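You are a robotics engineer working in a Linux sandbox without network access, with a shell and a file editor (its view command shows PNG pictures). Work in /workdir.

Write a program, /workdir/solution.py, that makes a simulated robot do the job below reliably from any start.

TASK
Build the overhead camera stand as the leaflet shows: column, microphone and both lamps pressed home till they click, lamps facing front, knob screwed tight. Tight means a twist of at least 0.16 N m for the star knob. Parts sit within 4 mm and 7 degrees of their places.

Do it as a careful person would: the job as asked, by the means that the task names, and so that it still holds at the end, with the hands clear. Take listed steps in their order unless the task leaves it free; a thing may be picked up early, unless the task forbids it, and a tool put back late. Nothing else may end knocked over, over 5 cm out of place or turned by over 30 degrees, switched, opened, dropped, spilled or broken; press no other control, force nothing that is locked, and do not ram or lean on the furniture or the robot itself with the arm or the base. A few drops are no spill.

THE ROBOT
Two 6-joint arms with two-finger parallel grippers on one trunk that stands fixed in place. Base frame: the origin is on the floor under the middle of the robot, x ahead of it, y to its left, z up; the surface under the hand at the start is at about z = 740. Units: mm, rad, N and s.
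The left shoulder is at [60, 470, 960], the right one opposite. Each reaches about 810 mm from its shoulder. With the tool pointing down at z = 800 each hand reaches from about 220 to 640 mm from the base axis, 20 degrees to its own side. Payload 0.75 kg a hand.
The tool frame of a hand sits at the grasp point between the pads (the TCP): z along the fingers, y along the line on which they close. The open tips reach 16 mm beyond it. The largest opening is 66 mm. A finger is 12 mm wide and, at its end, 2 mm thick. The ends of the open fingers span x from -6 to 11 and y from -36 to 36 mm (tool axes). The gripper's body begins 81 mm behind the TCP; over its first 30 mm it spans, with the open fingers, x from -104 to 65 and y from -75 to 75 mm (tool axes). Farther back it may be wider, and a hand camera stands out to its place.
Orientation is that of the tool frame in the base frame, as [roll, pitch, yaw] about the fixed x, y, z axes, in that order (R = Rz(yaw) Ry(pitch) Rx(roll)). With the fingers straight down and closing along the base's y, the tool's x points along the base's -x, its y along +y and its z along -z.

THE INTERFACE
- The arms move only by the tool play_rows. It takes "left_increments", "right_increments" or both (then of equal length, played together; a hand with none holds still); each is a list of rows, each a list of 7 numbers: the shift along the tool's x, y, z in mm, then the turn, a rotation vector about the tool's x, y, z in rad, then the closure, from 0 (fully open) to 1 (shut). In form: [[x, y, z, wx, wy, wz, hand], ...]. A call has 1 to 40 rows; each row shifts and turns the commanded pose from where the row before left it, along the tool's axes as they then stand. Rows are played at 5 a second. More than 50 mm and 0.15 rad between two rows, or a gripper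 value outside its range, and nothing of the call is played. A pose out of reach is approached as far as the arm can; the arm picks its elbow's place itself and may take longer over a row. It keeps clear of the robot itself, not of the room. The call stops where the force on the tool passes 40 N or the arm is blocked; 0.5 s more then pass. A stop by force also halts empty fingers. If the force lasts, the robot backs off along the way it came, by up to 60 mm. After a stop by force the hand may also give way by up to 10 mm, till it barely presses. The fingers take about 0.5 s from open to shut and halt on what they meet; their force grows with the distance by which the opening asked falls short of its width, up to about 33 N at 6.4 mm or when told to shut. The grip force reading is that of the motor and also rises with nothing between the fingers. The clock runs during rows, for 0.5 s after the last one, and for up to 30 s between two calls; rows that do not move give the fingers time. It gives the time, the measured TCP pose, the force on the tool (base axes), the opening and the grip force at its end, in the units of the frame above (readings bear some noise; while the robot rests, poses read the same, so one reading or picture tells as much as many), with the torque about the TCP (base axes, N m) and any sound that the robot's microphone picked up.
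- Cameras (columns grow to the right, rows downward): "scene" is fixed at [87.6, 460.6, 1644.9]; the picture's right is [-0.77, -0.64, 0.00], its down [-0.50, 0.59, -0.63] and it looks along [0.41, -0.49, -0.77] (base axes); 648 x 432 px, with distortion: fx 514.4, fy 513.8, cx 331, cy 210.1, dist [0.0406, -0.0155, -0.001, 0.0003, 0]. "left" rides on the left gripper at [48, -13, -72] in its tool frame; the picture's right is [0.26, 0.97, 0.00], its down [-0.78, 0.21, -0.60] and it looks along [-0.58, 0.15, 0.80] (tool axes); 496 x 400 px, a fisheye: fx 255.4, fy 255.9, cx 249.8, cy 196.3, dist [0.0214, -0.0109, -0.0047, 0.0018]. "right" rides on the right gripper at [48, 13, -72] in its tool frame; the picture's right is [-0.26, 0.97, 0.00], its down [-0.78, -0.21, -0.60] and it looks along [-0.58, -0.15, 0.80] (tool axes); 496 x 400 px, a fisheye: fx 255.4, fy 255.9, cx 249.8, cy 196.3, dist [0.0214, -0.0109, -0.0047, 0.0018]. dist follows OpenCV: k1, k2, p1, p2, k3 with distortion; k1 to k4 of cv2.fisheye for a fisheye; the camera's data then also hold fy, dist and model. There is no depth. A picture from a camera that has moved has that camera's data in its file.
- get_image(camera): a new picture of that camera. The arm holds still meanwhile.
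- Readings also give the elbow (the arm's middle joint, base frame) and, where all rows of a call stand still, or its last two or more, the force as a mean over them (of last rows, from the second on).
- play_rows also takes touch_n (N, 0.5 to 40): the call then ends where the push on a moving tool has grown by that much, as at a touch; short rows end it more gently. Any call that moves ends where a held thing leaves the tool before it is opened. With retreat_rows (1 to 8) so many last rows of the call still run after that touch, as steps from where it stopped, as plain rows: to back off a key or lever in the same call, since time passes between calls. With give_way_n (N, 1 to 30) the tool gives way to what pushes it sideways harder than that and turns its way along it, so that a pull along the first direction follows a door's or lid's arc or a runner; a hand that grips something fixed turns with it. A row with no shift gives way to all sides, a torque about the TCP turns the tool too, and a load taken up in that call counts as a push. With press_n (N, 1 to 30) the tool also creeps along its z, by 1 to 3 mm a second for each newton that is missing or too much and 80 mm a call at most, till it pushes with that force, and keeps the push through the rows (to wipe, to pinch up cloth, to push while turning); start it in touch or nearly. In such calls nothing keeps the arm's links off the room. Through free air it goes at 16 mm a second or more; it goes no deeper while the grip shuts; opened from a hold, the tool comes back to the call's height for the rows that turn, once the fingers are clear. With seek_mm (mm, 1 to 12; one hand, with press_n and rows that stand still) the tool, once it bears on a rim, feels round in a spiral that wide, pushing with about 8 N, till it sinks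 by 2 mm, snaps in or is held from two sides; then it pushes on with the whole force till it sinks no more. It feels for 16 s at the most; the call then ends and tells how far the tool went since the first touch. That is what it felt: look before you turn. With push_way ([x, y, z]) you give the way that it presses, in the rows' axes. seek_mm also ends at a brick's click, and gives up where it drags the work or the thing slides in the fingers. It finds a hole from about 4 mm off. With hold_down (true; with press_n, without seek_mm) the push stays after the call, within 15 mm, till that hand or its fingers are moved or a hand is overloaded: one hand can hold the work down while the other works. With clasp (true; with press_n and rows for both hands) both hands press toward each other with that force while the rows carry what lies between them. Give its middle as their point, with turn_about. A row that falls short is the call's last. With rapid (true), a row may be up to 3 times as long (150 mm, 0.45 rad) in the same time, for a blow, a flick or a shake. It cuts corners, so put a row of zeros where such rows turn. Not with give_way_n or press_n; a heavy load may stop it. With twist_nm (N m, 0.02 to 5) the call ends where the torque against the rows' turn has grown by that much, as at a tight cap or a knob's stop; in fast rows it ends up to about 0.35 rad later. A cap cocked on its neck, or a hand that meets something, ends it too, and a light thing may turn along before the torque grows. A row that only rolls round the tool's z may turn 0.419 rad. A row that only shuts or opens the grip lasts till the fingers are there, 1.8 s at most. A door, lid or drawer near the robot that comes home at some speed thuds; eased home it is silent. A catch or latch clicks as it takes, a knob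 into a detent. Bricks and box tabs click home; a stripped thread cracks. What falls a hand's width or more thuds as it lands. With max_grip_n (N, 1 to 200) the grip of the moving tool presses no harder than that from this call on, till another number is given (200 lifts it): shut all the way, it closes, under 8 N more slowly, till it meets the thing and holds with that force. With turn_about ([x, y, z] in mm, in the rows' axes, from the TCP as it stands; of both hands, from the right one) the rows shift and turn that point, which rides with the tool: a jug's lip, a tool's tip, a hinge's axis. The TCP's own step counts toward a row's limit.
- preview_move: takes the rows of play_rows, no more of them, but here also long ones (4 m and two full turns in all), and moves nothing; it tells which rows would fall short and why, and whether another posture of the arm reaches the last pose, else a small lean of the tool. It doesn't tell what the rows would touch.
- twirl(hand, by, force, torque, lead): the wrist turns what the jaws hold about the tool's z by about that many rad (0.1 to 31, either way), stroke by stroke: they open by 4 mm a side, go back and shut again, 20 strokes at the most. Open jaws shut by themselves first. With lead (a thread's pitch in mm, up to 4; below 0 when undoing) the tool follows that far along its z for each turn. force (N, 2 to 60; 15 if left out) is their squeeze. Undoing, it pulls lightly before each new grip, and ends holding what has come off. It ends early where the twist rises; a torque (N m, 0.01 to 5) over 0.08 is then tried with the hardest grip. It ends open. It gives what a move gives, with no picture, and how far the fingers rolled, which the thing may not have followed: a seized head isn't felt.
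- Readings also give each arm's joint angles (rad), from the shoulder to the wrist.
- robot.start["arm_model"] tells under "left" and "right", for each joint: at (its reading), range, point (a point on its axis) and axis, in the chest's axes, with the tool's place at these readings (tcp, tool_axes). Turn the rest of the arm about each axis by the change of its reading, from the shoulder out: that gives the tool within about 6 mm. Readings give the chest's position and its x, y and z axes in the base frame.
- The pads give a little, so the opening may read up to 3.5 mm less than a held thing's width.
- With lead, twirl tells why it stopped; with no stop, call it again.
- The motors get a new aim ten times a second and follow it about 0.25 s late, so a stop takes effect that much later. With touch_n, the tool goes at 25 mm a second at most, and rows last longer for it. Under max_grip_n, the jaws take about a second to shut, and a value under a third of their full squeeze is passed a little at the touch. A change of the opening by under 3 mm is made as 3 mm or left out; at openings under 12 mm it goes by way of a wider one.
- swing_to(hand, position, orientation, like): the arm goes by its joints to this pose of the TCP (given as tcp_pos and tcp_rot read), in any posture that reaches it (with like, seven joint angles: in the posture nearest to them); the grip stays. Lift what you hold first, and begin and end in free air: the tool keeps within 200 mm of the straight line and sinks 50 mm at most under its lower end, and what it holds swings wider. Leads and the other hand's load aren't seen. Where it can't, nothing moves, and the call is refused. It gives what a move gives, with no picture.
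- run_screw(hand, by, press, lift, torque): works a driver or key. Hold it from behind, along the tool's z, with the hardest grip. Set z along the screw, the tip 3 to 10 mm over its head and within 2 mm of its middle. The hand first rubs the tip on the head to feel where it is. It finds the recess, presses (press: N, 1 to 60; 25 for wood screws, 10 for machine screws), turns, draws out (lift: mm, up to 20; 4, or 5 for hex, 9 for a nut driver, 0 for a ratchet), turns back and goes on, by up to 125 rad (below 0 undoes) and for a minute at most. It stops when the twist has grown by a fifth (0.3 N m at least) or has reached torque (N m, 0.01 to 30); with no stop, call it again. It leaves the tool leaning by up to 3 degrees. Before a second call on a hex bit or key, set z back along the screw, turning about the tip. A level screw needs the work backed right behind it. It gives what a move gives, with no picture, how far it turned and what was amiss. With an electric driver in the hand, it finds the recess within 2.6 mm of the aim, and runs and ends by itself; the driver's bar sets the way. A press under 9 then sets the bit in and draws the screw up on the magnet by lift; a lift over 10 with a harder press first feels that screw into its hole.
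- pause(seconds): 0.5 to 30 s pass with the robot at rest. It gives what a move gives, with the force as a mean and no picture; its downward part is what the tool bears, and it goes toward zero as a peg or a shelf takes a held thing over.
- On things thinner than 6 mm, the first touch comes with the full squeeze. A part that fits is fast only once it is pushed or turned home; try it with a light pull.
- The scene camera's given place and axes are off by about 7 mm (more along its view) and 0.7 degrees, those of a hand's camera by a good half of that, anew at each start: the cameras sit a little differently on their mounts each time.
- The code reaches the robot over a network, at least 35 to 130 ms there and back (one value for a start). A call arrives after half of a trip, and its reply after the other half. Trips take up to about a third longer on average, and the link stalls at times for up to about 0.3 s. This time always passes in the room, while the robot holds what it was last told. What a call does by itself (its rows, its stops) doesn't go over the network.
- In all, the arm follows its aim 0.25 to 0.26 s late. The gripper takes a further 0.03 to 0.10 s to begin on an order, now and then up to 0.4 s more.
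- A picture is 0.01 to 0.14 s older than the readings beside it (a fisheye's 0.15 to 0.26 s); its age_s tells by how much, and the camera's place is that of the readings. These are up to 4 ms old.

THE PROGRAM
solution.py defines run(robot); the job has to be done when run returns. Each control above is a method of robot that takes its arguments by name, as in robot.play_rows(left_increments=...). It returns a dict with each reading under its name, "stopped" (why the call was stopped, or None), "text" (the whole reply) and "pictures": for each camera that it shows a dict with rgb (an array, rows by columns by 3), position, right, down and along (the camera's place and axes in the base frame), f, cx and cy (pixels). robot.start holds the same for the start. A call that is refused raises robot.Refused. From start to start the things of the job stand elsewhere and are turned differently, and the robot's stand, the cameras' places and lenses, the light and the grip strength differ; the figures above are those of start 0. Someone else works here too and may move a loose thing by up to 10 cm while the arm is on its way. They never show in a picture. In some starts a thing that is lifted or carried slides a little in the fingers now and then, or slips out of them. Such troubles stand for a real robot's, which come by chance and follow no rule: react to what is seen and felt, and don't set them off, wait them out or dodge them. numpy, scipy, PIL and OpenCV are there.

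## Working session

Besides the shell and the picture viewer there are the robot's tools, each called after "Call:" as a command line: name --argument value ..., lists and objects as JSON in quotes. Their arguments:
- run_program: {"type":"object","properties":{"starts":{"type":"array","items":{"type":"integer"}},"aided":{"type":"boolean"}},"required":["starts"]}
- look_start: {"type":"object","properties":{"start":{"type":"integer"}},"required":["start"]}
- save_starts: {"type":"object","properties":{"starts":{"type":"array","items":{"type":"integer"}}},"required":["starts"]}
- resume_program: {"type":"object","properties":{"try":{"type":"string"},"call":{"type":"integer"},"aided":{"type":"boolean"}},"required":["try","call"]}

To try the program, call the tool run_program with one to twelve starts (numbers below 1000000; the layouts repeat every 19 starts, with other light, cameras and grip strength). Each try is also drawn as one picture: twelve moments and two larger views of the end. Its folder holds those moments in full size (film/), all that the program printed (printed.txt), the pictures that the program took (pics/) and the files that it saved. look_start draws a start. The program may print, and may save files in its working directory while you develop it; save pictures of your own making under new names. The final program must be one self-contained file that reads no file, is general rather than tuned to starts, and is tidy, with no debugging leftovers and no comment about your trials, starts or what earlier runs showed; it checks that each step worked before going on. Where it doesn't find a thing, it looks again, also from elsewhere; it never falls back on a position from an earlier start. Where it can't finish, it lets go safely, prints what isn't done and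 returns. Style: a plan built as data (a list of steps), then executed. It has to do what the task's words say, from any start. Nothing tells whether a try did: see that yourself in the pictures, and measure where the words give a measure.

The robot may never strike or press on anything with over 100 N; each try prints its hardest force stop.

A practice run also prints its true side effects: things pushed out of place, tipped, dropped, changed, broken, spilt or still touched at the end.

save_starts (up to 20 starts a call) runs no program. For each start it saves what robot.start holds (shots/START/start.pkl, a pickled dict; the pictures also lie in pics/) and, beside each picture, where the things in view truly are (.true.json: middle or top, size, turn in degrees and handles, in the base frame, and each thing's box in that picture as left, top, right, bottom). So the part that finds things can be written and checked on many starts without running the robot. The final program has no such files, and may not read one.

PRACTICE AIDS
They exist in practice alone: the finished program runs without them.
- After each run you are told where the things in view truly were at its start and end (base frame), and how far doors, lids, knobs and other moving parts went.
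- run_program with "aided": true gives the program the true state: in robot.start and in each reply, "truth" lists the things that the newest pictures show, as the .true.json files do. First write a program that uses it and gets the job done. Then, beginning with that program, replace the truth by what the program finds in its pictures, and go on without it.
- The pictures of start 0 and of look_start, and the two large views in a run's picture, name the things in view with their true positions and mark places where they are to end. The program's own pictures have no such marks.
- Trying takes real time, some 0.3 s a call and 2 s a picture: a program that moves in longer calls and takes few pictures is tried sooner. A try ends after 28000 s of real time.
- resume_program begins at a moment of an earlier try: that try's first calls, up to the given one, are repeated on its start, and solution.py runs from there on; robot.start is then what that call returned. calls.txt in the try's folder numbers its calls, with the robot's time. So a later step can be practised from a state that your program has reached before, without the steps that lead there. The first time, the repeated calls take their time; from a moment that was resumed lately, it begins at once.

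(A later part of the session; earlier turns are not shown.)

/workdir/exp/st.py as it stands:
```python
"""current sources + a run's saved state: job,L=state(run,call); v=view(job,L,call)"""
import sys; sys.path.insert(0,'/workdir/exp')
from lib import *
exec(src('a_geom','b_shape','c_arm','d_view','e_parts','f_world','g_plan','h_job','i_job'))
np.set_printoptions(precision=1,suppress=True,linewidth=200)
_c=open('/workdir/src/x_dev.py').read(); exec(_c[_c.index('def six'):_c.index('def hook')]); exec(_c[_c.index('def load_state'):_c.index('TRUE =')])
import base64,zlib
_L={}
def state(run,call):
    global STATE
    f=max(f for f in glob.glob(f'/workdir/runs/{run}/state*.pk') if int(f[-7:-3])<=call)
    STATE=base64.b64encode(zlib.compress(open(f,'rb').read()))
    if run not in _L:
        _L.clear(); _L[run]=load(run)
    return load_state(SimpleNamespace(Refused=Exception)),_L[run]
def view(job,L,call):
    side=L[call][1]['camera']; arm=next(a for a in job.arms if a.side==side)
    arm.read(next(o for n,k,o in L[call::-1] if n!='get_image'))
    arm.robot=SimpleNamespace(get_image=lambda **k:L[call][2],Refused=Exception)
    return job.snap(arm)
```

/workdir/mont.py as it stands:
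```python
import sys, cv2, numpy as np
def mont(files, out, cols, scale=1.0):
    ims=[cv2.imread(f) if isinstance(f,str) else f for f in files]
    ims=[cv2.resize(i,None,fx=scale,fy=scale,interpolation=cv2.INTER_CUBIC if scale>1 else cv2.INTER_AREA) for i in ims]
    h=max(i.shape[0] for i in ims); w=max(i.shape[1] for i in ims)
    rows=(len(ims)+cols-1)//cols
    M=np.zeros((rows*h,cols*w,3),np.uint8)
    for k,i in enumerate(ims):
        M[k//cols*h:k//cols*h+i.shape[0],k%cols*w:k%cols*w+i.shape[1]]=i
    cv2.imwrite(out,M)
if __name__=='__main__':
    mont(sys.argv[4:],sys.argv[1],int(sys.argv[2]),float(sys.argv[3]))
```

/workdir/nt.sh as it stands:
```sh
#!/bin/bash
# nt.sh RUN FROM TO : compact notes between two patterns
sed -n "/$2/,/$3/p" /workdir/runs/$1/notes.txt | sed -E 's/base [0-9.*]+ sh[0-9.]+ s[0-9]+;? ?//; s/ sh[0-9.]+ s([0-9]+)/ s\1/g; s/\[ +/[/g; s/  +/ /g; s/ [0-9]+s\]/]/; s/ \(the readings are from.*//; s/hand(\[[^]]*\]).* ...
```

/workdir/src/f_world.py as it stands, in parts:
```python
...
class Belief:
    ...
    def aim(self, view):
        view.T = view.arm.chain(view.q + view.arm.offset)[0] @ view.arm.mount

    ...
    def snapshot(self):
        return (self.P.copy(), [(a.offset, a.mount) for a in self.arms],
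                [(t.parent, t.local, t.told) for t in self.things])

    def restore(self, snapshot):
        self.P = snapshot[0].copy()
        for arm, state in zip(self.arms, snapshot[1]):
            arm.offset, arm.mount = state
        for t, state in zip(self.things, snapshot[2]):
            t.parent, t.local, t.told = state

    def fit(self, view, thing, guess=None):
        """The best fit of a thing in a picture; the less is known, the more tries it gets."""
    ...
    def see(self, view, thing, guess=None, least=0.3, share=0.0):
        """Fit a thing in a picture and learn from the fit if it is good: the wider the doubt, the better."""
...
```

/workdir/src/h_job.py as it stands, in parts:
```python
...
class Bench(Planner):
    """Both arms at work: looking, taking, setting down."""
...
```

View /workdir/tmp/m.png

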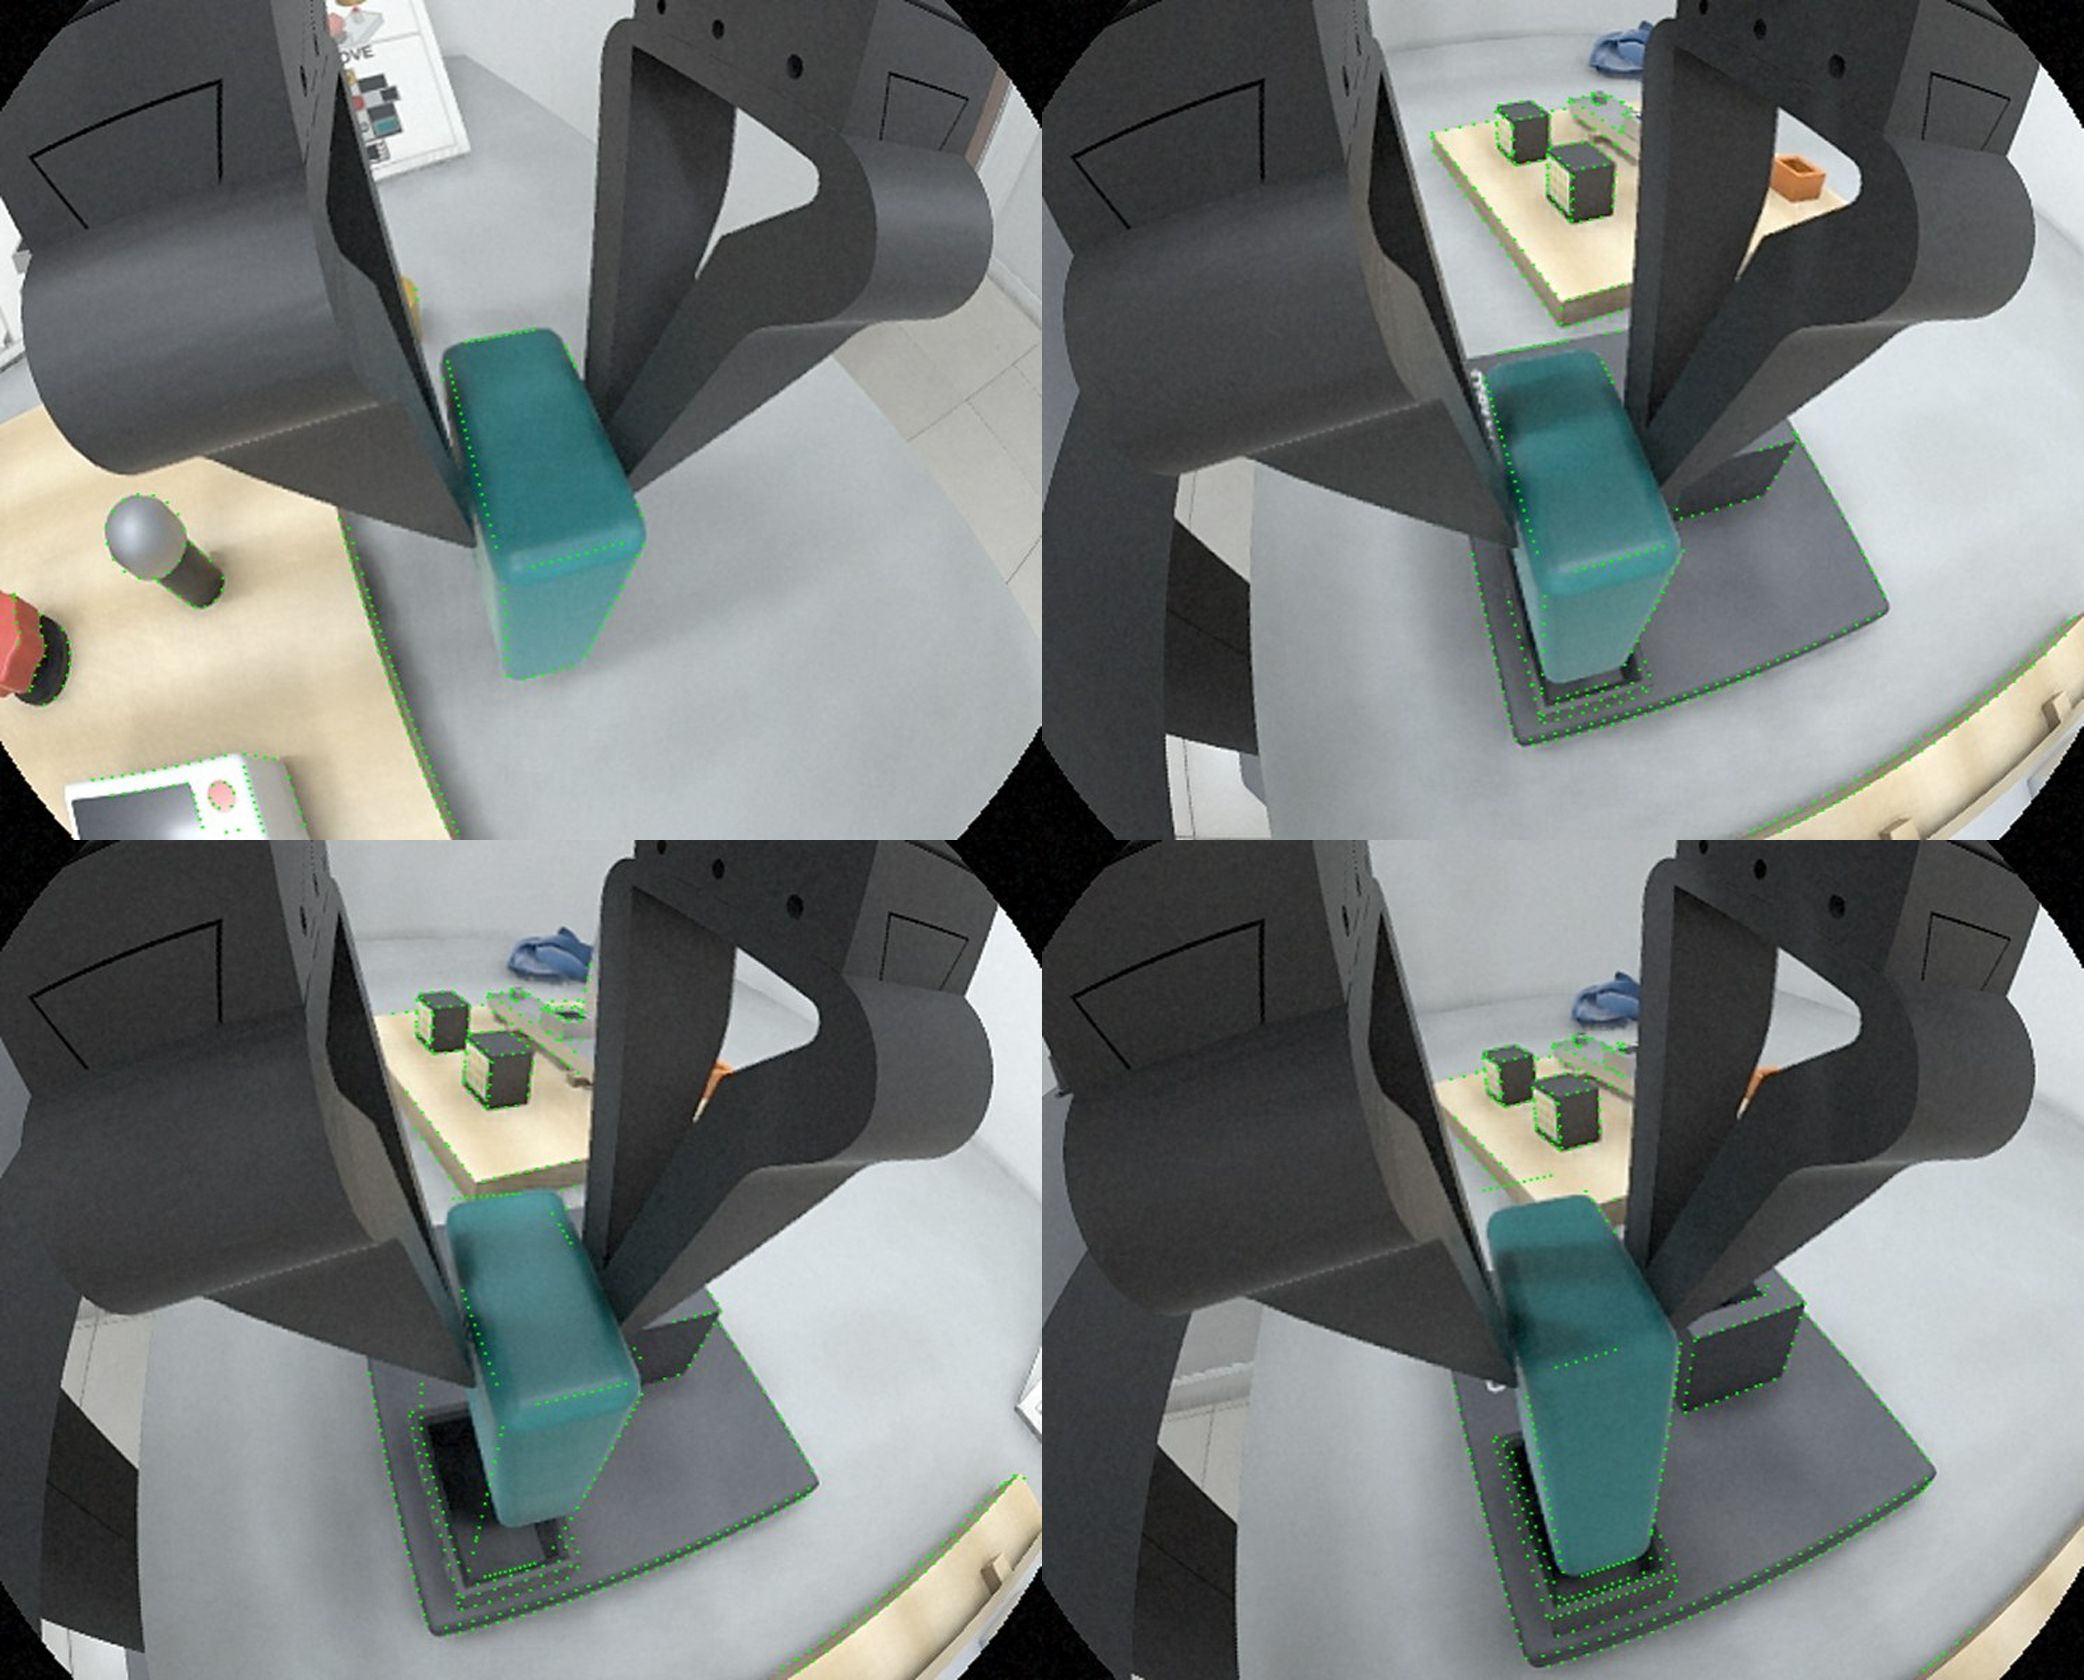

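```bash
cd /workdir/exp; cat > /tmp/pC.py <<'E'
SLIDES = np.r_[0.4, 0.1, 0.4, 0.003, 0.01, 0.003], np.r_[4, 0.2, 4, 0.005, 0.12, 0.005], np.r_[9, 1.5, 9, 0.1, 0.4, 0.1]
def track(self, view, things, doubts):
        before, best = self.snapshot(), (-1.0, None, {})
        held = isinstance(things[0].parent, Arm) if things else False
        for i,doubt in enumerate(doubts):
            doubt()
            fits = {t: fit for t in things for fit in [self.see(view, t)] if fit}
            counts = np.array([fit.count for fit in fits.values()])
            edges = counts @ [fit.edges * fit.good for fit in fits.values()] / max(counts.sum(), 1)
            rate = counts @ [fit.score/(1+fit.spill) * fit.good for fit in fits.values()] / max(counts.sum(), 1) if held else edges
            if rate > best[0] + (0.04 if held else 0.06):
                best = rate, self.snapshot() if edges else before, fits
            self.restore(before)
            if not fits or edges > 0.72 and (i or not held):
                break
        self.restore(best[1])
        self.aim(view)
        view.fits.update({t: fit for t, fit in best[2].items() if fit.good})
        return best[0]
Bench.track=track
E
(echo == base; OMP_NUM_THREADS=1 python3 held_eval.py - ; echo == C;  OMP_NUM_THREADS=1 python3 held_eval.py /tmp/pC.py) > /tmp/held1.txt 2>&1; grep -v _start /tmp/held1.txt; grep -c _start /tmp/held1.txt
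```

```text
Still running in the background as job /tmp/bash_jobs.1000/178694b782d9 (pid 11638).
```

```bash
cd /workdir; cat src/c_arm.py; cat /tmp/held1.txt
```

```text
# ---------------------------------------------------------------- arms
UPPER_ARM, FOREARM, WRIST_TO_TCP = np.array([59.55, 0, 300]), 300.0, 199.8
ELBOW_SET = np.arctan2(UPPER_ARM[0], UPPER_ARM[2])
JOINT_LOW = np.array([-2.9, -1.7, ELBOW_SET + 0.42, -2.9, 0.22, -2.95])
JOINT_HIGH = np.array([2.9, 1.14, 2.75, 2.9, 2.08, 2.95])
JOINT_STIFFNESS = np.array([150.0, 220.0, 220.0, 80.0, 150.0, 80.0])
WIDEST = 66.0


class Trouble(Exception):
    """Something has not gone as it was meant to."""


def facing(heading, lean=0.0):
    """Tool axes with the fingers down, leant by some degrees toward a heading."""
    return turn(EZ, heading) @ turn(EY, -lean) @ np.diag([-1.0, 1.0, -1.0])


class Arm:
    """One arm. Its joints are read with constant errors, which the pictures bring to light."""

    def __init__(self, robot, side):
        self.robot, self.side = robot, side
        model = robot.start['arm_model'][side]
        self.shoulder = np.array(robot.start['chest position']) + model['point'][1]
        self.outward = np.sign(self.shoulder[1])
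        self.offset, self.heard = np.zeros(6), ''
        self.read(robot.start)
        self.bracket = inv(self.chain(self.q)[0]) @ View(robot.start['pictures'][side]).T
        self.mount = self.bracket.copy()
        self.trim = np.zeros(6)
        self.lose_aim()
        self.opening, self.load, self.cast = WIDEST, None, None

    def chain(self, q):
        """The tool's pose, its Jacobian, and the places of elbow and wrist."""
        waist = rot(EZ * q[0])
        fore = waist @ rot(EY * (q[1] + q[2]))
        rolled = fore @ rot(EZ * q[3])
        R = rolled @ rot(EY * q[4]) @ rot(EZ * q[5])
        elbow = self.shoulder + waist @ rot(EY * q[1]) @ UPPER_ARM
        wrist = elbow + FOREARM * fore[:, 2]
        p = wrist + WRIST_TO_TCP * R[:, 2]
        axes = np.array([EZ, waist[:, 1], waist[:, 1], fore[:, 2], rolled[:, 1], R[:, 2]])
        levers = p - np.array([self.shoulder, self.shoulder, elbow, wrist, wrist, wrist])
        return pose(p, R), np.vstack([np.cross(axes, levers).T, axes.T]), elbow, wrist

    def solve(self, T):
        """Joint angles for one tool pose or for many."""
        R = T[..., :3, :3]
        x, y, z = np.moveaxis(T[..., :3, 3] - WRIST_TO_TCP * R[..., 2] - self.shoulder, -1, 0)
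        upper, far = norm(UPPER_ARM), np.sqrt(x * x + y * y + z * z)
        bend = np.arccos(np.clip((far ** 2 - upper ** 2 - FOREARM ** 2) / (2 * upper * FOREARM), -1, 1))
        rise = np.arctan2(np.hypot(x, y), z) - np.arctan2(FOREARM * np.sin(bend), upper + FOREARM * np.cos(bend))
        waist, pitch = np.arctan2(y, x), rise + bend
        c, s, cp, sp = np.cos(waist), np.sin(waist), np.cos(pitch), np.sin(pitch)
        back = np.stack([c * cp, s * cp, -sp, -s, c, 0 * c, c * sp, s * sp, cp], -1)
        M = back.reshape(R.shape) @ R
        return np.stack([waist, rise - ELBOW_SET, bend + ELBOW_SET, np.arctan2(M[..., 1, 2], M[..., 0, 2]),
                         np.arccos(np.clip(M[..., 2, 2], -1, 1)), np.arctan2(M[..., 2, 1], -M[..., 2, 0])], -1)

    def room(self, q):
        """How far the joints are from their limits, in rad."""
        return np.minimum(q - self.offset - JOINT_LOW, JOINT_HIGH - q + self.offset).min(-1)

    @property
    def joints(self):
        return self.q + self.offset

    @property
    def T(self):
        return self.chain(self.joints)[0]

    def read(self, reply):
        """Take in the readings; those of the joints and of the tool's pose correct each other."""
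        R = Rotation.from_euler('xyz', reply[self.side + '_tcp_rot']).as_matrix()
        self.angles = [float(angle) for angle in reply[self.side + '_joint angles']]
        q = np.delete(self.angles, 2) * np.where([1, 0, 0, 1, 0, 1], -self.outward, 1)
        T, J = self.chain(q)[:2]
        weighted = J.T / spread(0.15, 0.15, 0.035, 0.035) ** 2
        miss = gap(pose(reply[self.side + '_tcp_pos'], R), T)
        self.q = q + np.linalg.solve(weighted @ J + np.eye(6) / 0.0005 ** 2, weighted @ miss)
        self.width, self.force = reply[self.side + '_grip_width'], norm(reply[self.side + '_wrist_force'])
        self.stopped = reply['stopped'] or ('out of reach' if 'out of reach' in reply['text'] else '')

    def call(self, control, **arguments):
        try:
            reply = getattr(self.robot, control)(**arguments)
        except self.robot.Refused as refusal:
            raise Trouble(f'{control} was refused: {refusal}') from None
        self.heard += f" {reply.get('heard', '')}"
        return reply

    @property
    def empty(self):
        return self.width < 5 or 'left the tool' in self.stopped

    def lead(self, q, sense):
        """How far the motors' aim has to lie beyond joints that move one way (1) or the other (-1)."""
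        out = UPPER_ARM[0] * np.cos(q[1]) + UPPER_ARM[2] * np.sin(q[1]) + FOREARM * np.sin(q[1] + q[2])
        sag = np.array([0, 9 - 0.0715 * out, -7, 0, 0, 0])
        friction = np.array([2.5, 2.5 + 0.035 * out, 6, 1.5, 2.6, 2])
        return self.trim + (sag + sense * friction) / 1000

    def play(self, rows, aim, rest=2, **options):
        """Play rows that bring the motors' aim to some joint angles. Tells whether they ran to their end."""
        closure = float(np.clip(1 - self.opening / WIDEST, 0, 1))
        rows = [[*map(float, row), closure] for row in [*rows, *np.zeros((rest, 6))]]
        for i in range(0, len(rows), 40):
            self.read(self.call('play_rows', **{self.side + '_increments': rows[i:i + 40]}, **options))
            if self.stopped or self.load and self.empty:
                self.lose_aim()
                if self.load and self.empty:
                    raise Trouble(f'the {self.load.name} slipped out')
                return False
        self.aim = aim
        return True

    def command(self, aims, **options):
        """Take the motors' aim through these joint angles, a row or more for each."""
        rows, T = [], self.chain(self.aim)[0]
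        for aim in aims:
            d = gap(self.chain(aim)[0], T)
            n = int(max(norm(d[:3]) / 48, norm(d[3:]) / 0.14)) + 1
            for _ in range(n):
                rows.append((d.reshape(2, 3) @ T[:3, :3]).ravel() / n)
                T = nudged(T, d / n)
        return self.play(rows, self.solve(T), **options)

    def roll(self, angle, step, **options):
        """Turn the last joint to an angle."""
        change = np.eye(6)[5] * (angle - self.aim[5])
        n = int(abs(change[5]) / step) + 1
        return self.play([change / n] * n, self.aim + change, rest=1, **options)

    def lose_aim(self):
        """After a stop the motors aim at about where the arm is."""
        self.aim, self.sense, self.synced = self.q.copy(), np.zeros(6), False

    def follow(self, path, free=True, push=0.0, **options):
        """Go through these joint angles, aiming beyond them by what friction holds back and a push takes."""
        here, aims = self.q, []
        for q in np.asarray(path) - self.offset:
            self.sense = np.clip(self.sense + (q - here) / 0.0006, -1, 1)
            aims.append(q + self.lead(q, self.sense) + push)
            here = q
        done = self.command(aims, **options)
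        if done and free and self.synced:
            self.trim = np.clip(self.trim + (np.abs(self.sense) == 1) * (here - self.q) * 0.35, -0.03, 0.03)
        return done

    def straight(self, A, B, step):
        """Joint angles along the straight way from A to B, in steps that ease off at the end."""
        d = gap(B, A)
        n = int(1.3 * max(norm(d[:3]) / step, norm(d[3:]) / 0.1)) + 1
        shares = np.sin(np.arange(1, n + 1) * np.pi / 2 / n)
        return self.solve(np.array([nudged(A, s * d) for s in shares]))

    def glide(self, *poses, step=10.0, **options):
        path = np.vstack([self.straight(A, B, step) for A, B in zip([self.T, *poses], poses)])
        if self.room(path).min() < min(-0.12, self.room(self.joints) - 0.02):
            raise Trouble('the way is out of reach')
        return self.follow(path, **options)

    def settle(self, T, within, point=(0, 0, 0), **options):
        """Glide to a pose, and again where a point of the tool has not come near enough."""
        for _ in range(3):
            if not self.glide(T, **options):
                raise Trouble(f'the {self.side} arm was stopped')
            miss = carry(T, point) - carry(self.T, point)
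            if norm(miss * [1, 1, 0.7]) < within and apart(T, self.T)[1] < 1.2:
                break

    def shift(self, T):
        """Go straight toward a pose, as far as the joints allow."""
        low, high = JOINT_LOW + self.offset - 0.12, JOINT_HIGH + self.offset + 0.07
        return self.follow(np.clip(self.straight(self.T, T, 8), low, high), free=False)

    def give(self, force):
        """How far the joints' aim has to lead for the tool to push with some force."""
        return self.chain(self.joints)[1][:3].T @ force / 1000 / JOINT_STIFFNESS

    def stir(self, point, radius, force):
        """Bear down on something while a point of the tool goes round in circles. The shoulder stays out of it."""
        T, J = self.chain(self.joints)[:2]
        weights = np.diag([1, 1, 1, 40, 40, 100.0])
        move = np.linalg.pinv(weights @ lever(carry(T, point) - T[:3, 3]) @ J * [1, 0, 1, 1, 1, 1]) @ weights
        count = 6 + int(2 * radius)
        angles = np.arange(2 * count + 1) * 2 * np.pi / count
        radii = radius * np.interp(angles / np.pi, [0, 0.7, 2, 3.7, 4], [0, 0.6, 0.8, 1, 0])
        circles = radii * [np.cos(angles), np.sin(angles), *np.zeros((3, len(angles))), 0.012 * np.sin(2.5 * angles)]
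        push = self.give(-force * EZ)
        self.sense[1] = np.sign(push[1])
        return self.follow(self.joints + (move @ circles).T, free=False, push=push)

    def bear(self, force, rows=1):
        """Bear down on whatever the hand touches; with no force, stop pushing on it."""
        push = self.give(-force * EZ)
        self.sense = np.sign(push) * [0, 1, 1, 0, 0, 0]
        self.command(np.linspace(self.aim, self.q + self.lead(self.q, self.sense) + push, rows + 1)[1:], rest=1)

    def grip(self, opening, **options):
        if opening != self.opening:
            self.opening = opening
            self.play([], self.aim, rest=3, **options)

    def resync(self):
        """In free air, give the motors an aim that is known."""
        if not self.synced:
            self.sense = np.zeros(6)
            aim = np.clip(self.q + self.lead(self.q, 0), JOINT_LOW - 0.1, JOINT_HIGH + 0.07)
            T = self.chain(aim)[0]
            with suppress(Trouble):
                self.read(self.call('swing_to', hand=self.side, position=T[:3, 3].tolist(), like=self.angles,
                                    orientation=Rotation.from_matrix(T[:3, :3]).as_euler('xyz').tolist()))
                self.aim, self.synced = aim, True

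    def picture(self):
        view = View(self.call('get_image', camera=self.side)['pictures'][self.side])
        view.arm, view.q, view.opening, view.T = self, self.q, self.width, self.T @ self.mount
        return view

== base
battery        139 mean [ 0.8 -0.5  0.4 -0.7] sd [1.8 2.1 1.9 2.  1.1] max [ 8.8  9.   6.7 11.5  4.7] edges 0.77 none 1
column         121 mean [-0.2 -0.2  0.7 -0.1] sd [1.  1.8 1.4 0.7 0.3] max [ 2.6 13.7  9.   2.5  1.3] edges 0.78 none 0
short spacer   117 mean [ 0.3 -0.2 -0.   0.1] sd [0.8 1.7 0.6 0.7 0.1] max [ 3.6 16.6  1.9  4.7  0.2] edges 0.84 none 0
lamp bar       116 mean [-0.1  0.1  0.1  0.1] sd [0.7 1.1 0.6 0.5 0.1] max [2.1 7.1 2.4 1.1 0.2] edges 0.82 none 0
lamp           261 mean [-0.1 -0.1  0.   0.1] sd [0.6 1.5 1.6 0.8 0.1] max [ 2.6 18.7 18.8  8.1  0.3] edges 0.90 none 0
long spacer    113 mean [ 0.3 -0.1 -0.2  0.2] sd [1.4 2.5 0.8 0.4 0.1] max [11.2 19.4  5.   1.2  0.6] edges 0.82 none 0
boom           114 mean [ 0.1  0.  -0.6  0.2] sd [0.6 1.8 0.5 0.3 0.1] max [ 2.  17.1  1.6  0.8  0.3] edges 0.81 none 0
knob           116 mean [-0.   0.4 -0.1 -0. ] sd [0.7 0.9 0.5 0.7 0.1] max [3.2 4.  1.4 1.7 0.3] edges 0.86 none 0
counterweight  113 mean [0.  0.1 0.  0. ] sd [0.9 1.4 0.5 0.5 0.1] max [2.4 5.7 1.4 2.2 0.3] edges 0.92 none 0
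microphone     113 mean [ 0.4 -0.2  0.5 -0.1] sd [0.7 1.1 0.6 0.9 0.1] max [2.  4.7 2.3 4.2 0.3] edges 0.90 none 0
camera         116 mean [ 0.3 -0.2  0.6  0.1] sd [0.8 1.1 0.6 0.5 0.1] max [3.8 4.4 1.9 1.  0.3] edges 0.80 none 0
016_start12 84 column [ 1.7  3.1  0.9 -0.1 -0.2  0.7] 3
016_start12 119 short spacer [ 2.1  2.4 -0.   0.2 -0.1  0.8] 1
016_start12 168 lamp [-0.4  3.3 -0.3  0.1 -0.   0.9] 1
016_start12 231 long spacer [ 1.3  3.2 -0.6  0.3  0.1  0.8] 1
016_start12 279 knob [ 3.2 -0.  -0.1  0.5 -0.   0.9] 1
016_start12 380 counterweight [ 1.9 -4.7  0.9  0.4 -0.1  0.9] 1
016_start12 403 microphone [ 1.7 -3.3  1.  -0.2  0.   1. ] 1
016_start14 80 battery [ 2.3 -2.3 -1.4  0.6 -0.2  0.7] 1
016_start14 104 column [  1.5 -13.7  -0.2   0.2  -0.1   0.8] 1
016_start14 156 short spacer [  2.4 -16.6  -0.7  -0.1  -0.    0.9] 1
016_start14 186 lamp bar [ 0.6  7.1 -2.4 -0.2 -0.   0.8] 1
016_start14 212 lamp [ 0.9  4.4 -1.3  0.2  0.1  0.9] 3
016_start14 302 long spacer [  2.1 -15.6  -0.9   0.5   0.1   0.8] 2
016_start14 331 boom [ 2.  17.1 -0.9  0.4  0.2  0.9] 1
016_start14 461 counterweight [ 1.7 -2.6 -0.4 -0.7  0.1  0.9] 1
016_start14 483 microphone [ 1.2 -2.9 -0.2  0.5  0.1  1. ] 1
016_start24 67 battery [-1.2  3.2 -0.6 -0.1 -0.2  0.9] 1
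017_start43 65 battery [ 1.8 -0.   0.7  4.   0.1  0.7] 3
017_start44 122 short spacer [ 0.1  0.7 -0.5  3.7  0.2  0.8] 2
017_start45 62 battery [-3.7  0.7 -0.8  0.6  0.   0.8] 2
017_start49 379 counterweight [0.9 3.6 0.2 0.7 0.1 0.9] 1
017_start49 410 microphone [ 0.6 -1.   1.3 -4.2  0.1  0.8] 1
017_start50 84 column [ 2.2  2.4 -0.   0.5 -0.   0.8] 1
017_start50 227 long spacer [ 1.9  2.5 -0.   0.4  0.   0.8] 1
017_start50 280 knob [3.2 0.  0.3 1.2 0.  0.9] 1
017_start50 380 counterweight [ 2.4 -3.1  1.   0.3 -0.2  0.9] 1
017_start51 62 battery [ 1.5 -3.7 -0.9  0.1 -0.1  0.8] 1
017_start51 85 column [ 1.5  4.3  0.7  0.5 -0.   0.7] 1
017_start51 118 short spacer [2.3 3.3 0.  0.6 0.  0.9] 1
017_start51 142 lamp bar [ 1.   4.5 -0.1  0.8  0.1  0.8] 1
017_start51 230 long spacer [ 1.6  4.1 -0.6  0.1 -0.   0.8] 2
017_start51 258 boom [ 1.3 -3.2 -0.1  0.7  0.   0.9] 1
017_start51 381 counterweight [ 1.8 -5.3  1.3  0.2  0.1  1. ] 1
017_start51 405 microphone [ 2.  -2.9  0.2  2.5 -0.   0.7] 1
017_start51 440 camera [ 0.7 -4.4  1.2  0.6  0.   0.8] 1
017_start52 106 battery [-0.3  4.8 -2.   0.6 -0.2  0.9] 7
017_start52 148 column [-2.5 -4.5 -1.3  2.2 -0.4  0.7] 1
017_start52 343 knob [-0.7  4.   0.2  0.1  0.   0.9] 1
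017_start52 443 counterweight [-2.2  3.5 -0.5  0.6  0.1  0.9] 1
017_start52 467 microphone [-0.1  4.7 -0.5  0.1  0.   1. ] 1
017_start52 501 camera [0.6 3.6 0.  0.1 0.  0.8] 1
017_start54 466 camera [ 3.8 -0.4 -0.2  0.6  0.1  0.8] 1
019_start56 113 battery [ 0.6  3.1 -0.3  0.2 -0.2  0.7] 1
019_start57 243 lamp [ 1.3 -0.5 18.8 -8.1  0.1  0.5] 2
019_start58 430 counterweight [ 1.5  5.7 -0.3 -0.   0.1  0.9] 1
019_start59 48 battery [ 2.3 -2.   4.6  3.9  1.7  0.8] 16
019_start59 151 short spacer [ 3.6 -2.5 -1.9  0.4  0.2  0.8] 1
019_start60 62 battery [-0.7  4.5 -1.4  0.9 -0.3  0.8] 1
019_start60 86 column [-2.4 -2.9  0.6  0.3 -0.1  0.7] 1
019_start60 143 lamp bar [-2.1 -2.4 -0.8  0.6 -0.   0.8] 1
019_start60 230 long spacer [-3.5 -2.7 -1.4  0.8  0.1  0.8] 1
019_start60 279 knob [-1.2  2.9 -0.5  0.5 -0.   0.9] 1
019_start60 380 counterweight [-1.1  3.2 -0.1  0.3  0.   1. ] 1
019_start60 402 microphone [-1.1  3.7  0.   0.4 -0.1  0.8] 1
019_start60 436 camera [-0.6  4.   0.5  0.5  0.   0.8] 1
019_start61 62 battery [-1.6  3.2 -1.3  0.8  0.2  0.7] 1
019_start61 85 column [-1.4 -5.2  9.   0.3 -1.3  0.6] 3
019_start61 435 counterweight [-1.3  4.1 -1.3  0.1  0.   0.9] 1
019_start62 87 column [-0.2 -4.5  0.4  0.2 -0.5  0.7] 1
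019_start62 211 lamp [-0.1 -3.3 -0.  -0.3  0.2  0.8] 1
== C
```

```bash
sed -n '/== C/,$p' /tmp/held1.txt | grep -v _start;  sed -n '/== C/,$p' /tmp/held1.txt | grep _start | awk '$NF>1'
```

```text
== C
battery        139 mean [ 0.6 -0.2  0.2  0.2] sd [1.1 1.3 1.2 1.  0.6] max [4.  4.8 5.5 3.7 2.4] edges 0.80 none 0
column         121 mean [-0.2 -0.2  0.6  0. ] sd [1.  1.8 1.6 0.7 0.3] max [ 3.3 13.7  9.   1.8  1.3] edges 0.78 none 0
short spacer   117 mean [ 0.3 -0.2 -0.   0.3] sd [0.8 1.7 0.6 0.7 0.1] max [ 3.6 16.6  1.9  6.2  0.2] edges 0.84 none 0
lamp bar       116 mean [-0.1  0.1  0.1  0.1] sd [0.7 1.1 0.6 0.5 0.1] max [2.1 7.1 2.4 0.9 0.2] edges 0.82 none 0
lamp           261 mean [-0.1 -0.1  0.   0.1] sd [0.6 1.5 1.7 0.8 0.1] max [ 2.6 18.7 18.7  8.1  0.3] edges 0.90 none 0
long spacer    113 mean [ 0.3 -0.1 -0.2  0.2] sd [1.1 2.5 0.6 0.4 0.1] max [ 5.8 19.3  1.9  2.2  0.3] edges 0.82 none 0
boom           114 mean [ 0.   0.  -0.5  0.2] sd [0.6 1.8 0.5 0.3 0.1] max [ 2.  17.1  1.6  0.8  0.3] edges 0.81 none 0
knob           116 mean [-0.   0.4 -0.1  0. ] sd [0.7 0.9 0.5 0.7 0.1] max [3.2 4.  1.4 1.8 0.3] edges 0.86 none 0
counterweight  113 mean [ 0.  -0.  -0.   0.1] sd [0.8 1.3 0.5 0.3 0.1] max [2.3 5.3 1.4 0.9 0.2] edges 0.92 none 0
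microphone     113 mean [ 0.5 -0.2  0.7  0. ] sd [0.7 1.1 0.7 0.7 0.1] max [2.  4.7 2.9 2.1 0.3] edges 0.91 none 0
camera         116 mean [ 0.3 -0.2  0.6  0.1] sd [0.8 1.1 0.6 0.5 0.1] max [3.8 4.4 2.  1.  0.3] edges 0.80 none 0
016_start14 212 lamp [ 0.9  4.4 -1.3  0.2  0.1  0.9] 3
016_start14 302 long spacer [  2.1 -15.6  -0.9   0.4   0.1   0.8] 3
017_start47 122 short spacer [-0.3 -0.5  0.5  3.7  0.1  0.9] 2
019_start57 243 lamp [ 1.3 -0.5 18.7 -8.1  0.1  0.5] 2
019_start59 48 battery [ 2.9 -2.4  5.5  2.8  2.3  0.8] 4
019_start61 85 column [-1.4 -5.2  9.   0.3 -1.3  0.6] 3
019_start62 87 column [-0.2 -4.5  0.4  0.2 -0.5  0.7] 4
```

```bash
cd /workdir; grep -E "^\[(23[6-9]|24[0-9]|25[0-9])\]" runs/019_start57/notes.txt | cut -c1-190; echo; grep -E "^\[(8[0-9]|9[0-9])\]" runs/019_start61/notes.txt | cut -c1-190; ls runs/019_start57/v02[34]* runs/019_start61/v008*; python3 mont.py tmp/m.png 2 1.3 runs/019_start57/v0241.jpg runs/019_start57/v0243.jpg runs/019_start61/v0083.jpg runs/019_start61/v0085.jpg
```

```text
runs/019_start57/v0230.jpg
runs/019_start57/v0233.jpg
runs/019_start57/v0236.jpg
runs/019_start57/v0240.jpg
runs/019_start57/v0243.jpg
runs/019_start57/v0245.jpg
runs/019_start57/v0247.jpg
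runs/019_start57/v0249.jpg
runs/019_start61/v0081.jpg
runs/019_start61/v0085.jpg
runs/019_start61/v0087.jpg[ WARN:0@0.023] global loadsave.cpp:275 findDecoder imread_('runs/019_start57/v0241.jpg'): can't open/read file: check file path/integrity
[ WARN:0@0.043] global loadsave.cpp:275 findDecoder imread_('runs/019_start61/v0083.jpg'): can't open/read file: check file path/integrity
Traceback (most recent call last):
  File "/workdir/mont.py", line 12, in <module>
    mont(sys.argv[4:],sys.argv[1],int(sys.argv[2]),float(sys.argv[3]))
    ~~~~^^^^^^^^^^^^^^^^^^^^^^^^^^^^^^^^^^^^^^^^^^^^^^^^^^^^^^^^^^^^^^
  File "/workdir/mont.py", line 4, in mont
    ims=[cv2.resize(i,None,fx=scale,fy=scale,interpolation=cv2.INTER_CUBIC if scale>1 else cv2.INTER_AREA) for i in ims]
         ~~~~~~~~~~^^^^^^^^^^^^^^^^^^^^^^^^^^^^^^^^^^^^^^^^^^^^^^^^^^^^^^^^^^^^^^^^^^^^^^^^^^^^^^^^^^^^^^^
cv2.error: OpenCV(4.12.0) /io/opencv/modules/imgproc/src/resize.cpp:4208: error: (-215:Assertion failed) !ssize.empty() in function 'resize'
```

View /workdir/tmp/m.png

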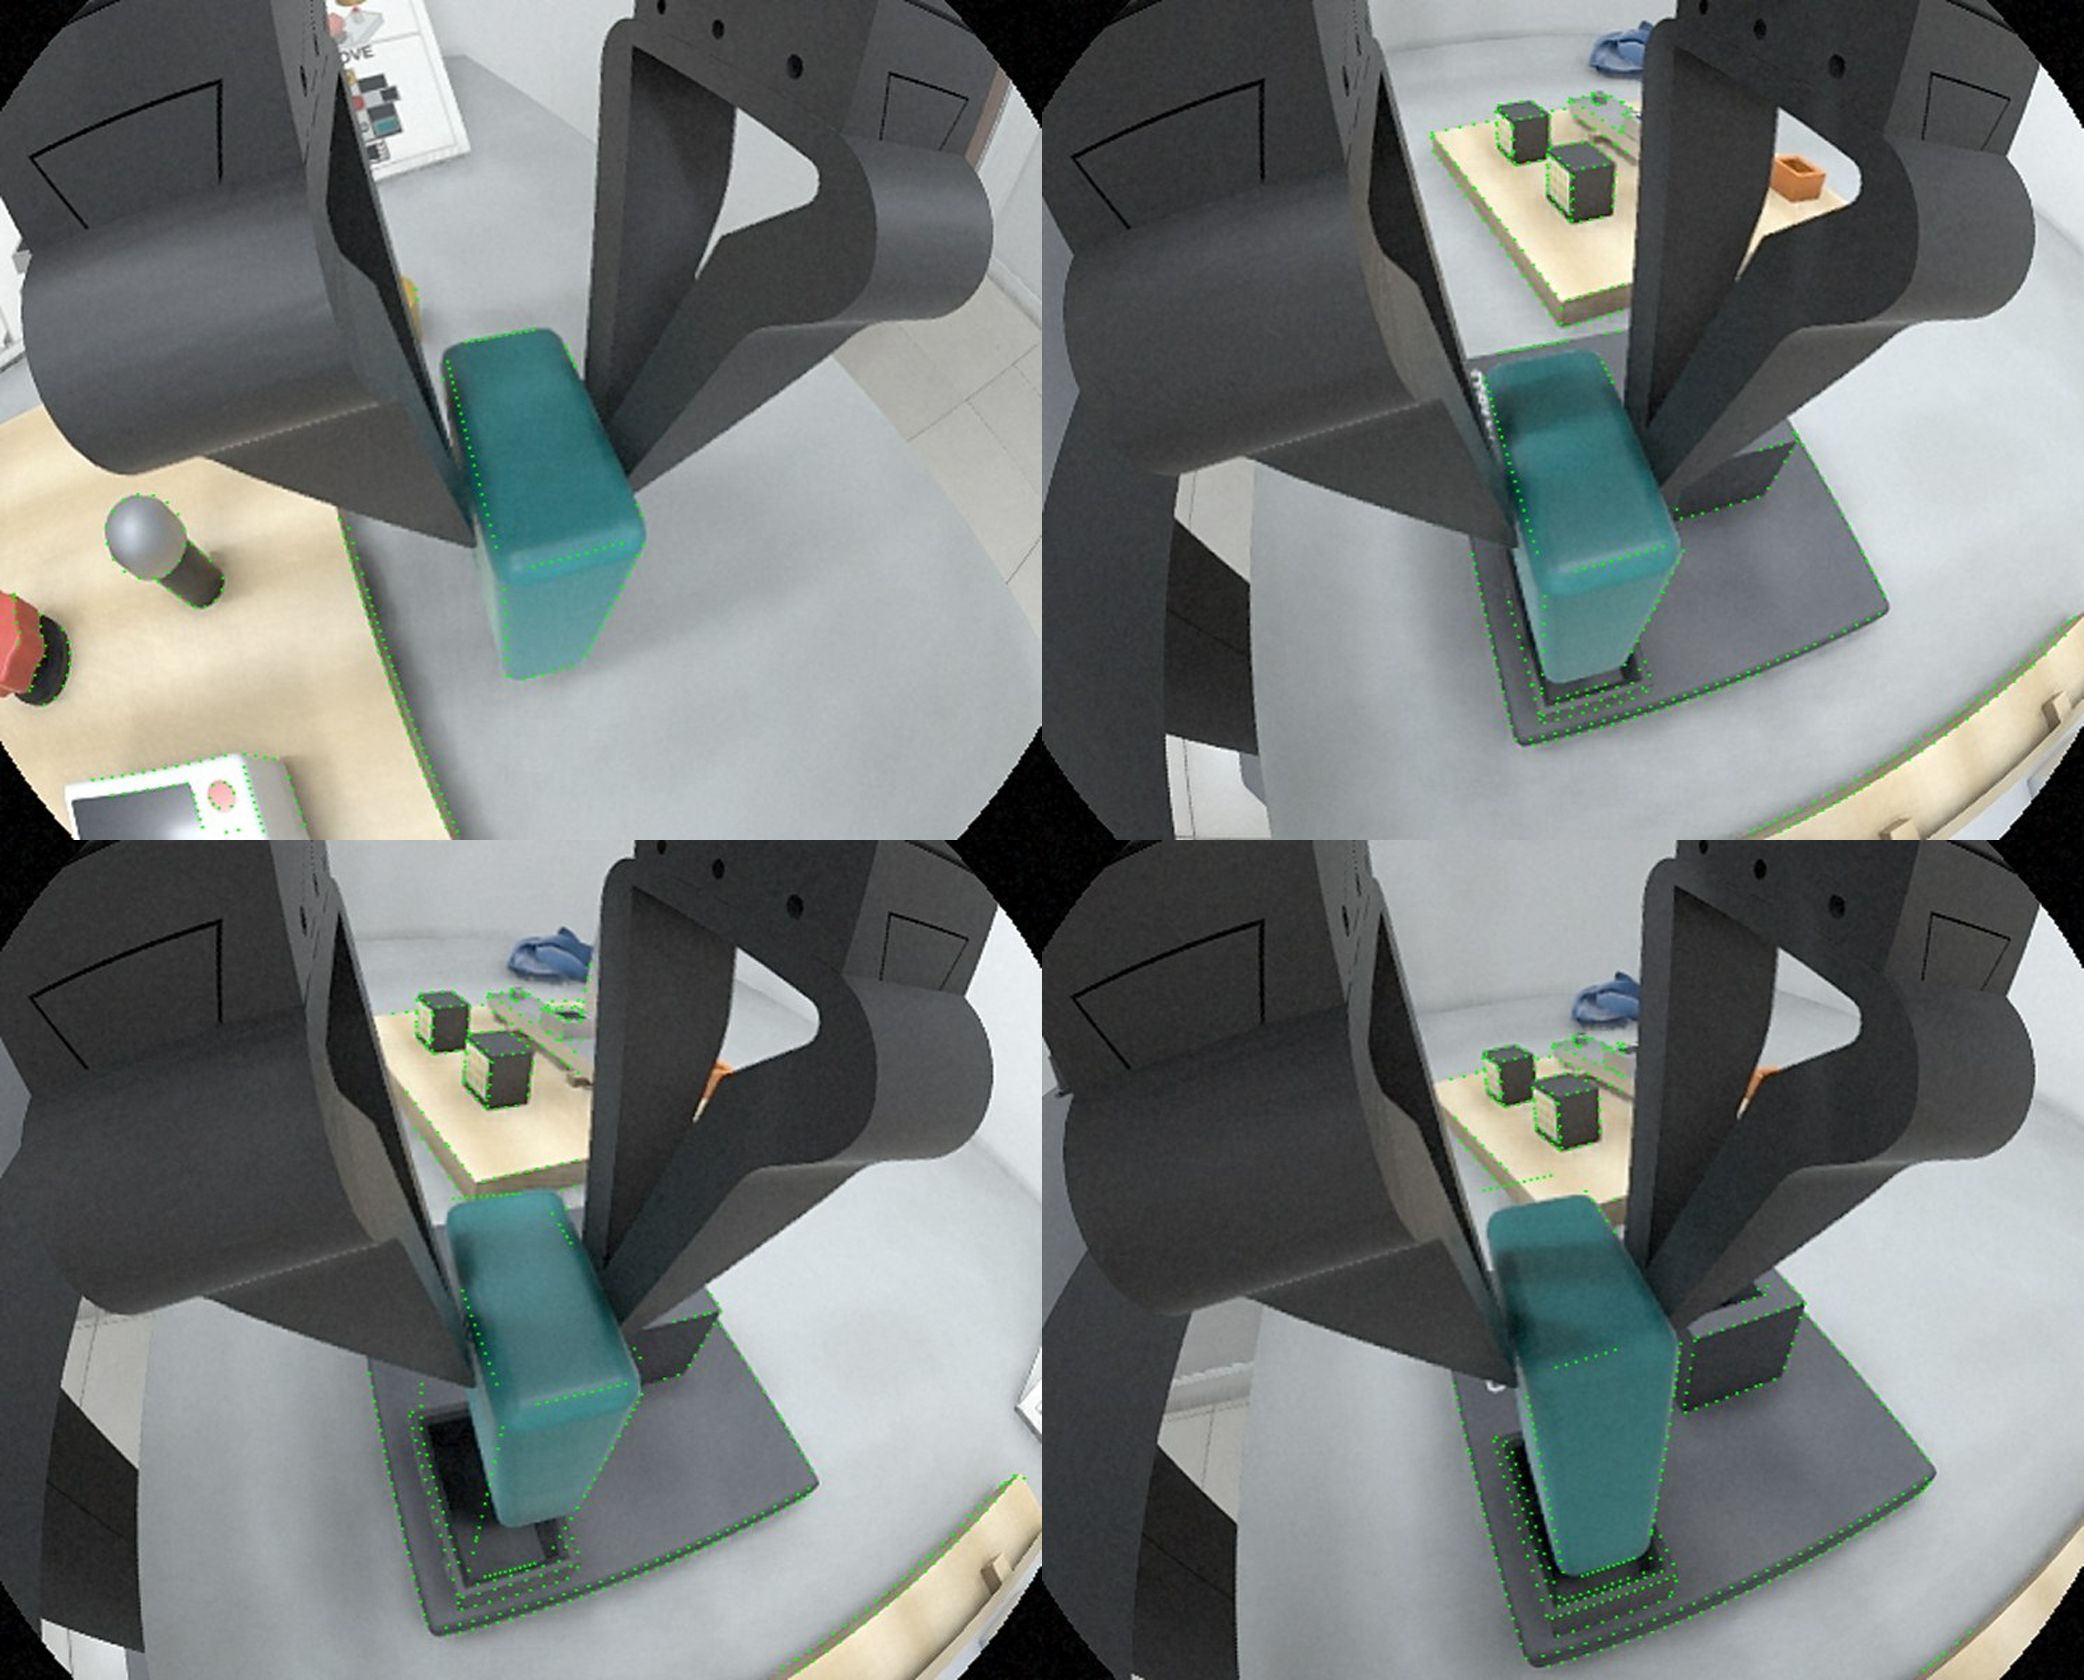

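```bash
cd /workdir; head -c 300 runs/019_start57/notes.txt; echo; ./nt.sh 019_start57 'fit right lamp' 'press right lamp' 170 | head -30; ./nt.sh 019_start61 'fit column' 'press column' 170 | head -16; python3 mont.py tmp/m.png 2 1.0 runs/019_start57/v0240.jpg runs/019_start57/v0243.jpg runs/019_start61/v0081.jpg runs/019_start61/v0085.jpg
```

```text
[0 0s] == do_find base cpu 0
[6 9s]   choose right board 0.69 [ 458.7 -280.7  740. ] t0.0 y85.0
[8 12s] look r 
[10 16s] look r 
[12 20s] look r 
[12 20s]   choose base 0.57 [534.2 -29.2 739.9] t0.0 y-70.5
[16 30s]   choose left board 0.83 [491.2 240.5 740. ] t0.0 y2.8
[18 34s] look l stand 0.85
[20
[213] == do_fit right lamp cpu 31
[215] look l right lamp 0.95*0.97 s1
[218] look l right lamp 0.94*0.97 s0
[220] took right lamp left cost 3.1 w36 c[0 0 18] open52 lean 8/7 read w35.1 [426. 191.9 758.4] t0.6 y-85.9
[221] do_fit short [-0.4 -0.8 0.5] F [-0.6 0.4 -2.7]
[222] look l right lamp 0.86*0.98 s1 h[2.9 0.1 7.2]
[224] look l stand 0.77; right lamp 0.83*0.99 s0 h[2.9 0.1 7.2]
[225] set_down short [-1.4 2. -1.7] F [-1.8 3. 3.2]
[230] look l stand 0.76; right lamp 0.92*0.98 s0
[233] look r stand 0.75; right lamp 0.91*0.96 s2
[236] look r stand 0.79; right lamp 0.90*0.98 s1
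[238] took right lamp right cost 2.7 w28 c[0 0 18] open44 lean 32/30 read w27.0 [296.1 115.8 740.1] t0.2 y-135.1
[239] do_fit short [-0.1 3. 6.3] F [-0.1 0.5 -3.1]
[240] look r stand 0.81; right lamp 0.91*0.98 s1 h[3.6 0. 8. ]
[243] look r stand 0.76; right lamp 0.52*0.81 s1 miss[-0.2 4.6 27.5] t1.8 y-0.1 ERR[-0.3 -0. 19.3] tt9/2 h[3.7 0.1 8. ]; lamp bar 0.71*0.46 s1
[245] look r stand 0.79; right lamp 0.62*0.82 s1 miss[-4.1 5.1 24.7] t0.6 y-1.5 ERR[-1.4 0.5 17.3] tt2/2 h[4.8 -0.2 8.4]; lamp bar 0.70*0.48 s1
[247] look r stand 0.79; right lamp 0.85*0.99 s4 miss[-4.3 5. 8.2] t2.0 y-1.2 ERR[-1.3 0.3 0.7] tt1/2 h[14.5 0.1 21.1]; lamp bar 0.70*0.52 s0
[249] look r stand 0.78; right lamp 0.84*1.00 s0 miss[-0.4 0.3 2.3] t1.1 y2.6 ERR[-0.3 -0.4 -0. ] tt1/0 h[14.5 0. 21.3]; lamp bar 0.86*0.75 s2
[250] work_in short [-0.6 -0.1 0.6] F [2.8 0.9 6.9] miss [-0.3 0.8 -0.6]
[252] look r stand 0.80; right lamp 0.86*1.00 s0 miss[-0.3 0.3 0.1] t0.4 y0.6 ERR[-0.5 -0.2 -0.7] tt0/1 h[14.4 -0. 21.3]; lamp bar 0.84*0.73 s1
[257] look r stand 0.76; lamp bar 0.74*0.75 s1
[257] choose right lamp 0.75 at[-0.2 0.3 0.8] t0.4 y2.5
[257] == do_press right lamp cpu 92
[75] == do_fit column cpu 16
[78] look l column 0.70*0.67 s1
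[81] look l column 0.71*0.74 s1
[83] took column left cost 1.0 w20 c[0 0 100] open36 lean 24/24 read w19.2 [546.1 270.7 743.3] t0.3 y-83.1
[84] do_fit short [0.1 -2. 2.1] F [-0. 0.4 -2.9]
[85] look l column 0.61*0.71 s2 h[9.5 -1.3 17.7]
[87] look l column 0.60*0.72 s1 h[9.6 -1.2 18. ]
[88] set_down short [-5.6 -0.1 -10.3] F [1.1 -0.6 13.2]
[93] look l column 0.61*0.62 s2
[95] look l column 0.65*0.70 s1
[98] look l column 0.64*0.76 s1
[100] took column left cost 0.9 w20 c[0 0 100] open36 lean 24/22 read w19.1 [547.9 271.7 749.4] t2.2 y-81.5
[101] do_fit short [-0. -0.9 2.1] F [-0.5 0.1 -3.6]
[102] look l column 0.74*0.72 s1 h[3.4 -0.5 13.6]
[104] look l stand 0.75; column 0.72*0.78 s2 miss[-0.3 0.3 46. ] t0.1 y-0.3 ERR[-2.2 -0.5 2. ] tt2/0 h[4.2 -0.6 13.9]; base 0.74*0.99 s2
[106] look l stand 0.78; column 0.75*0.77 s1 miss[-1.3 -0.2 39.3] t0.2 y0.2 ERR[-2. -1. 1.2] tt2/0 h[4.3 -0.5 14.1]; base 0.77*0.98 s1
```

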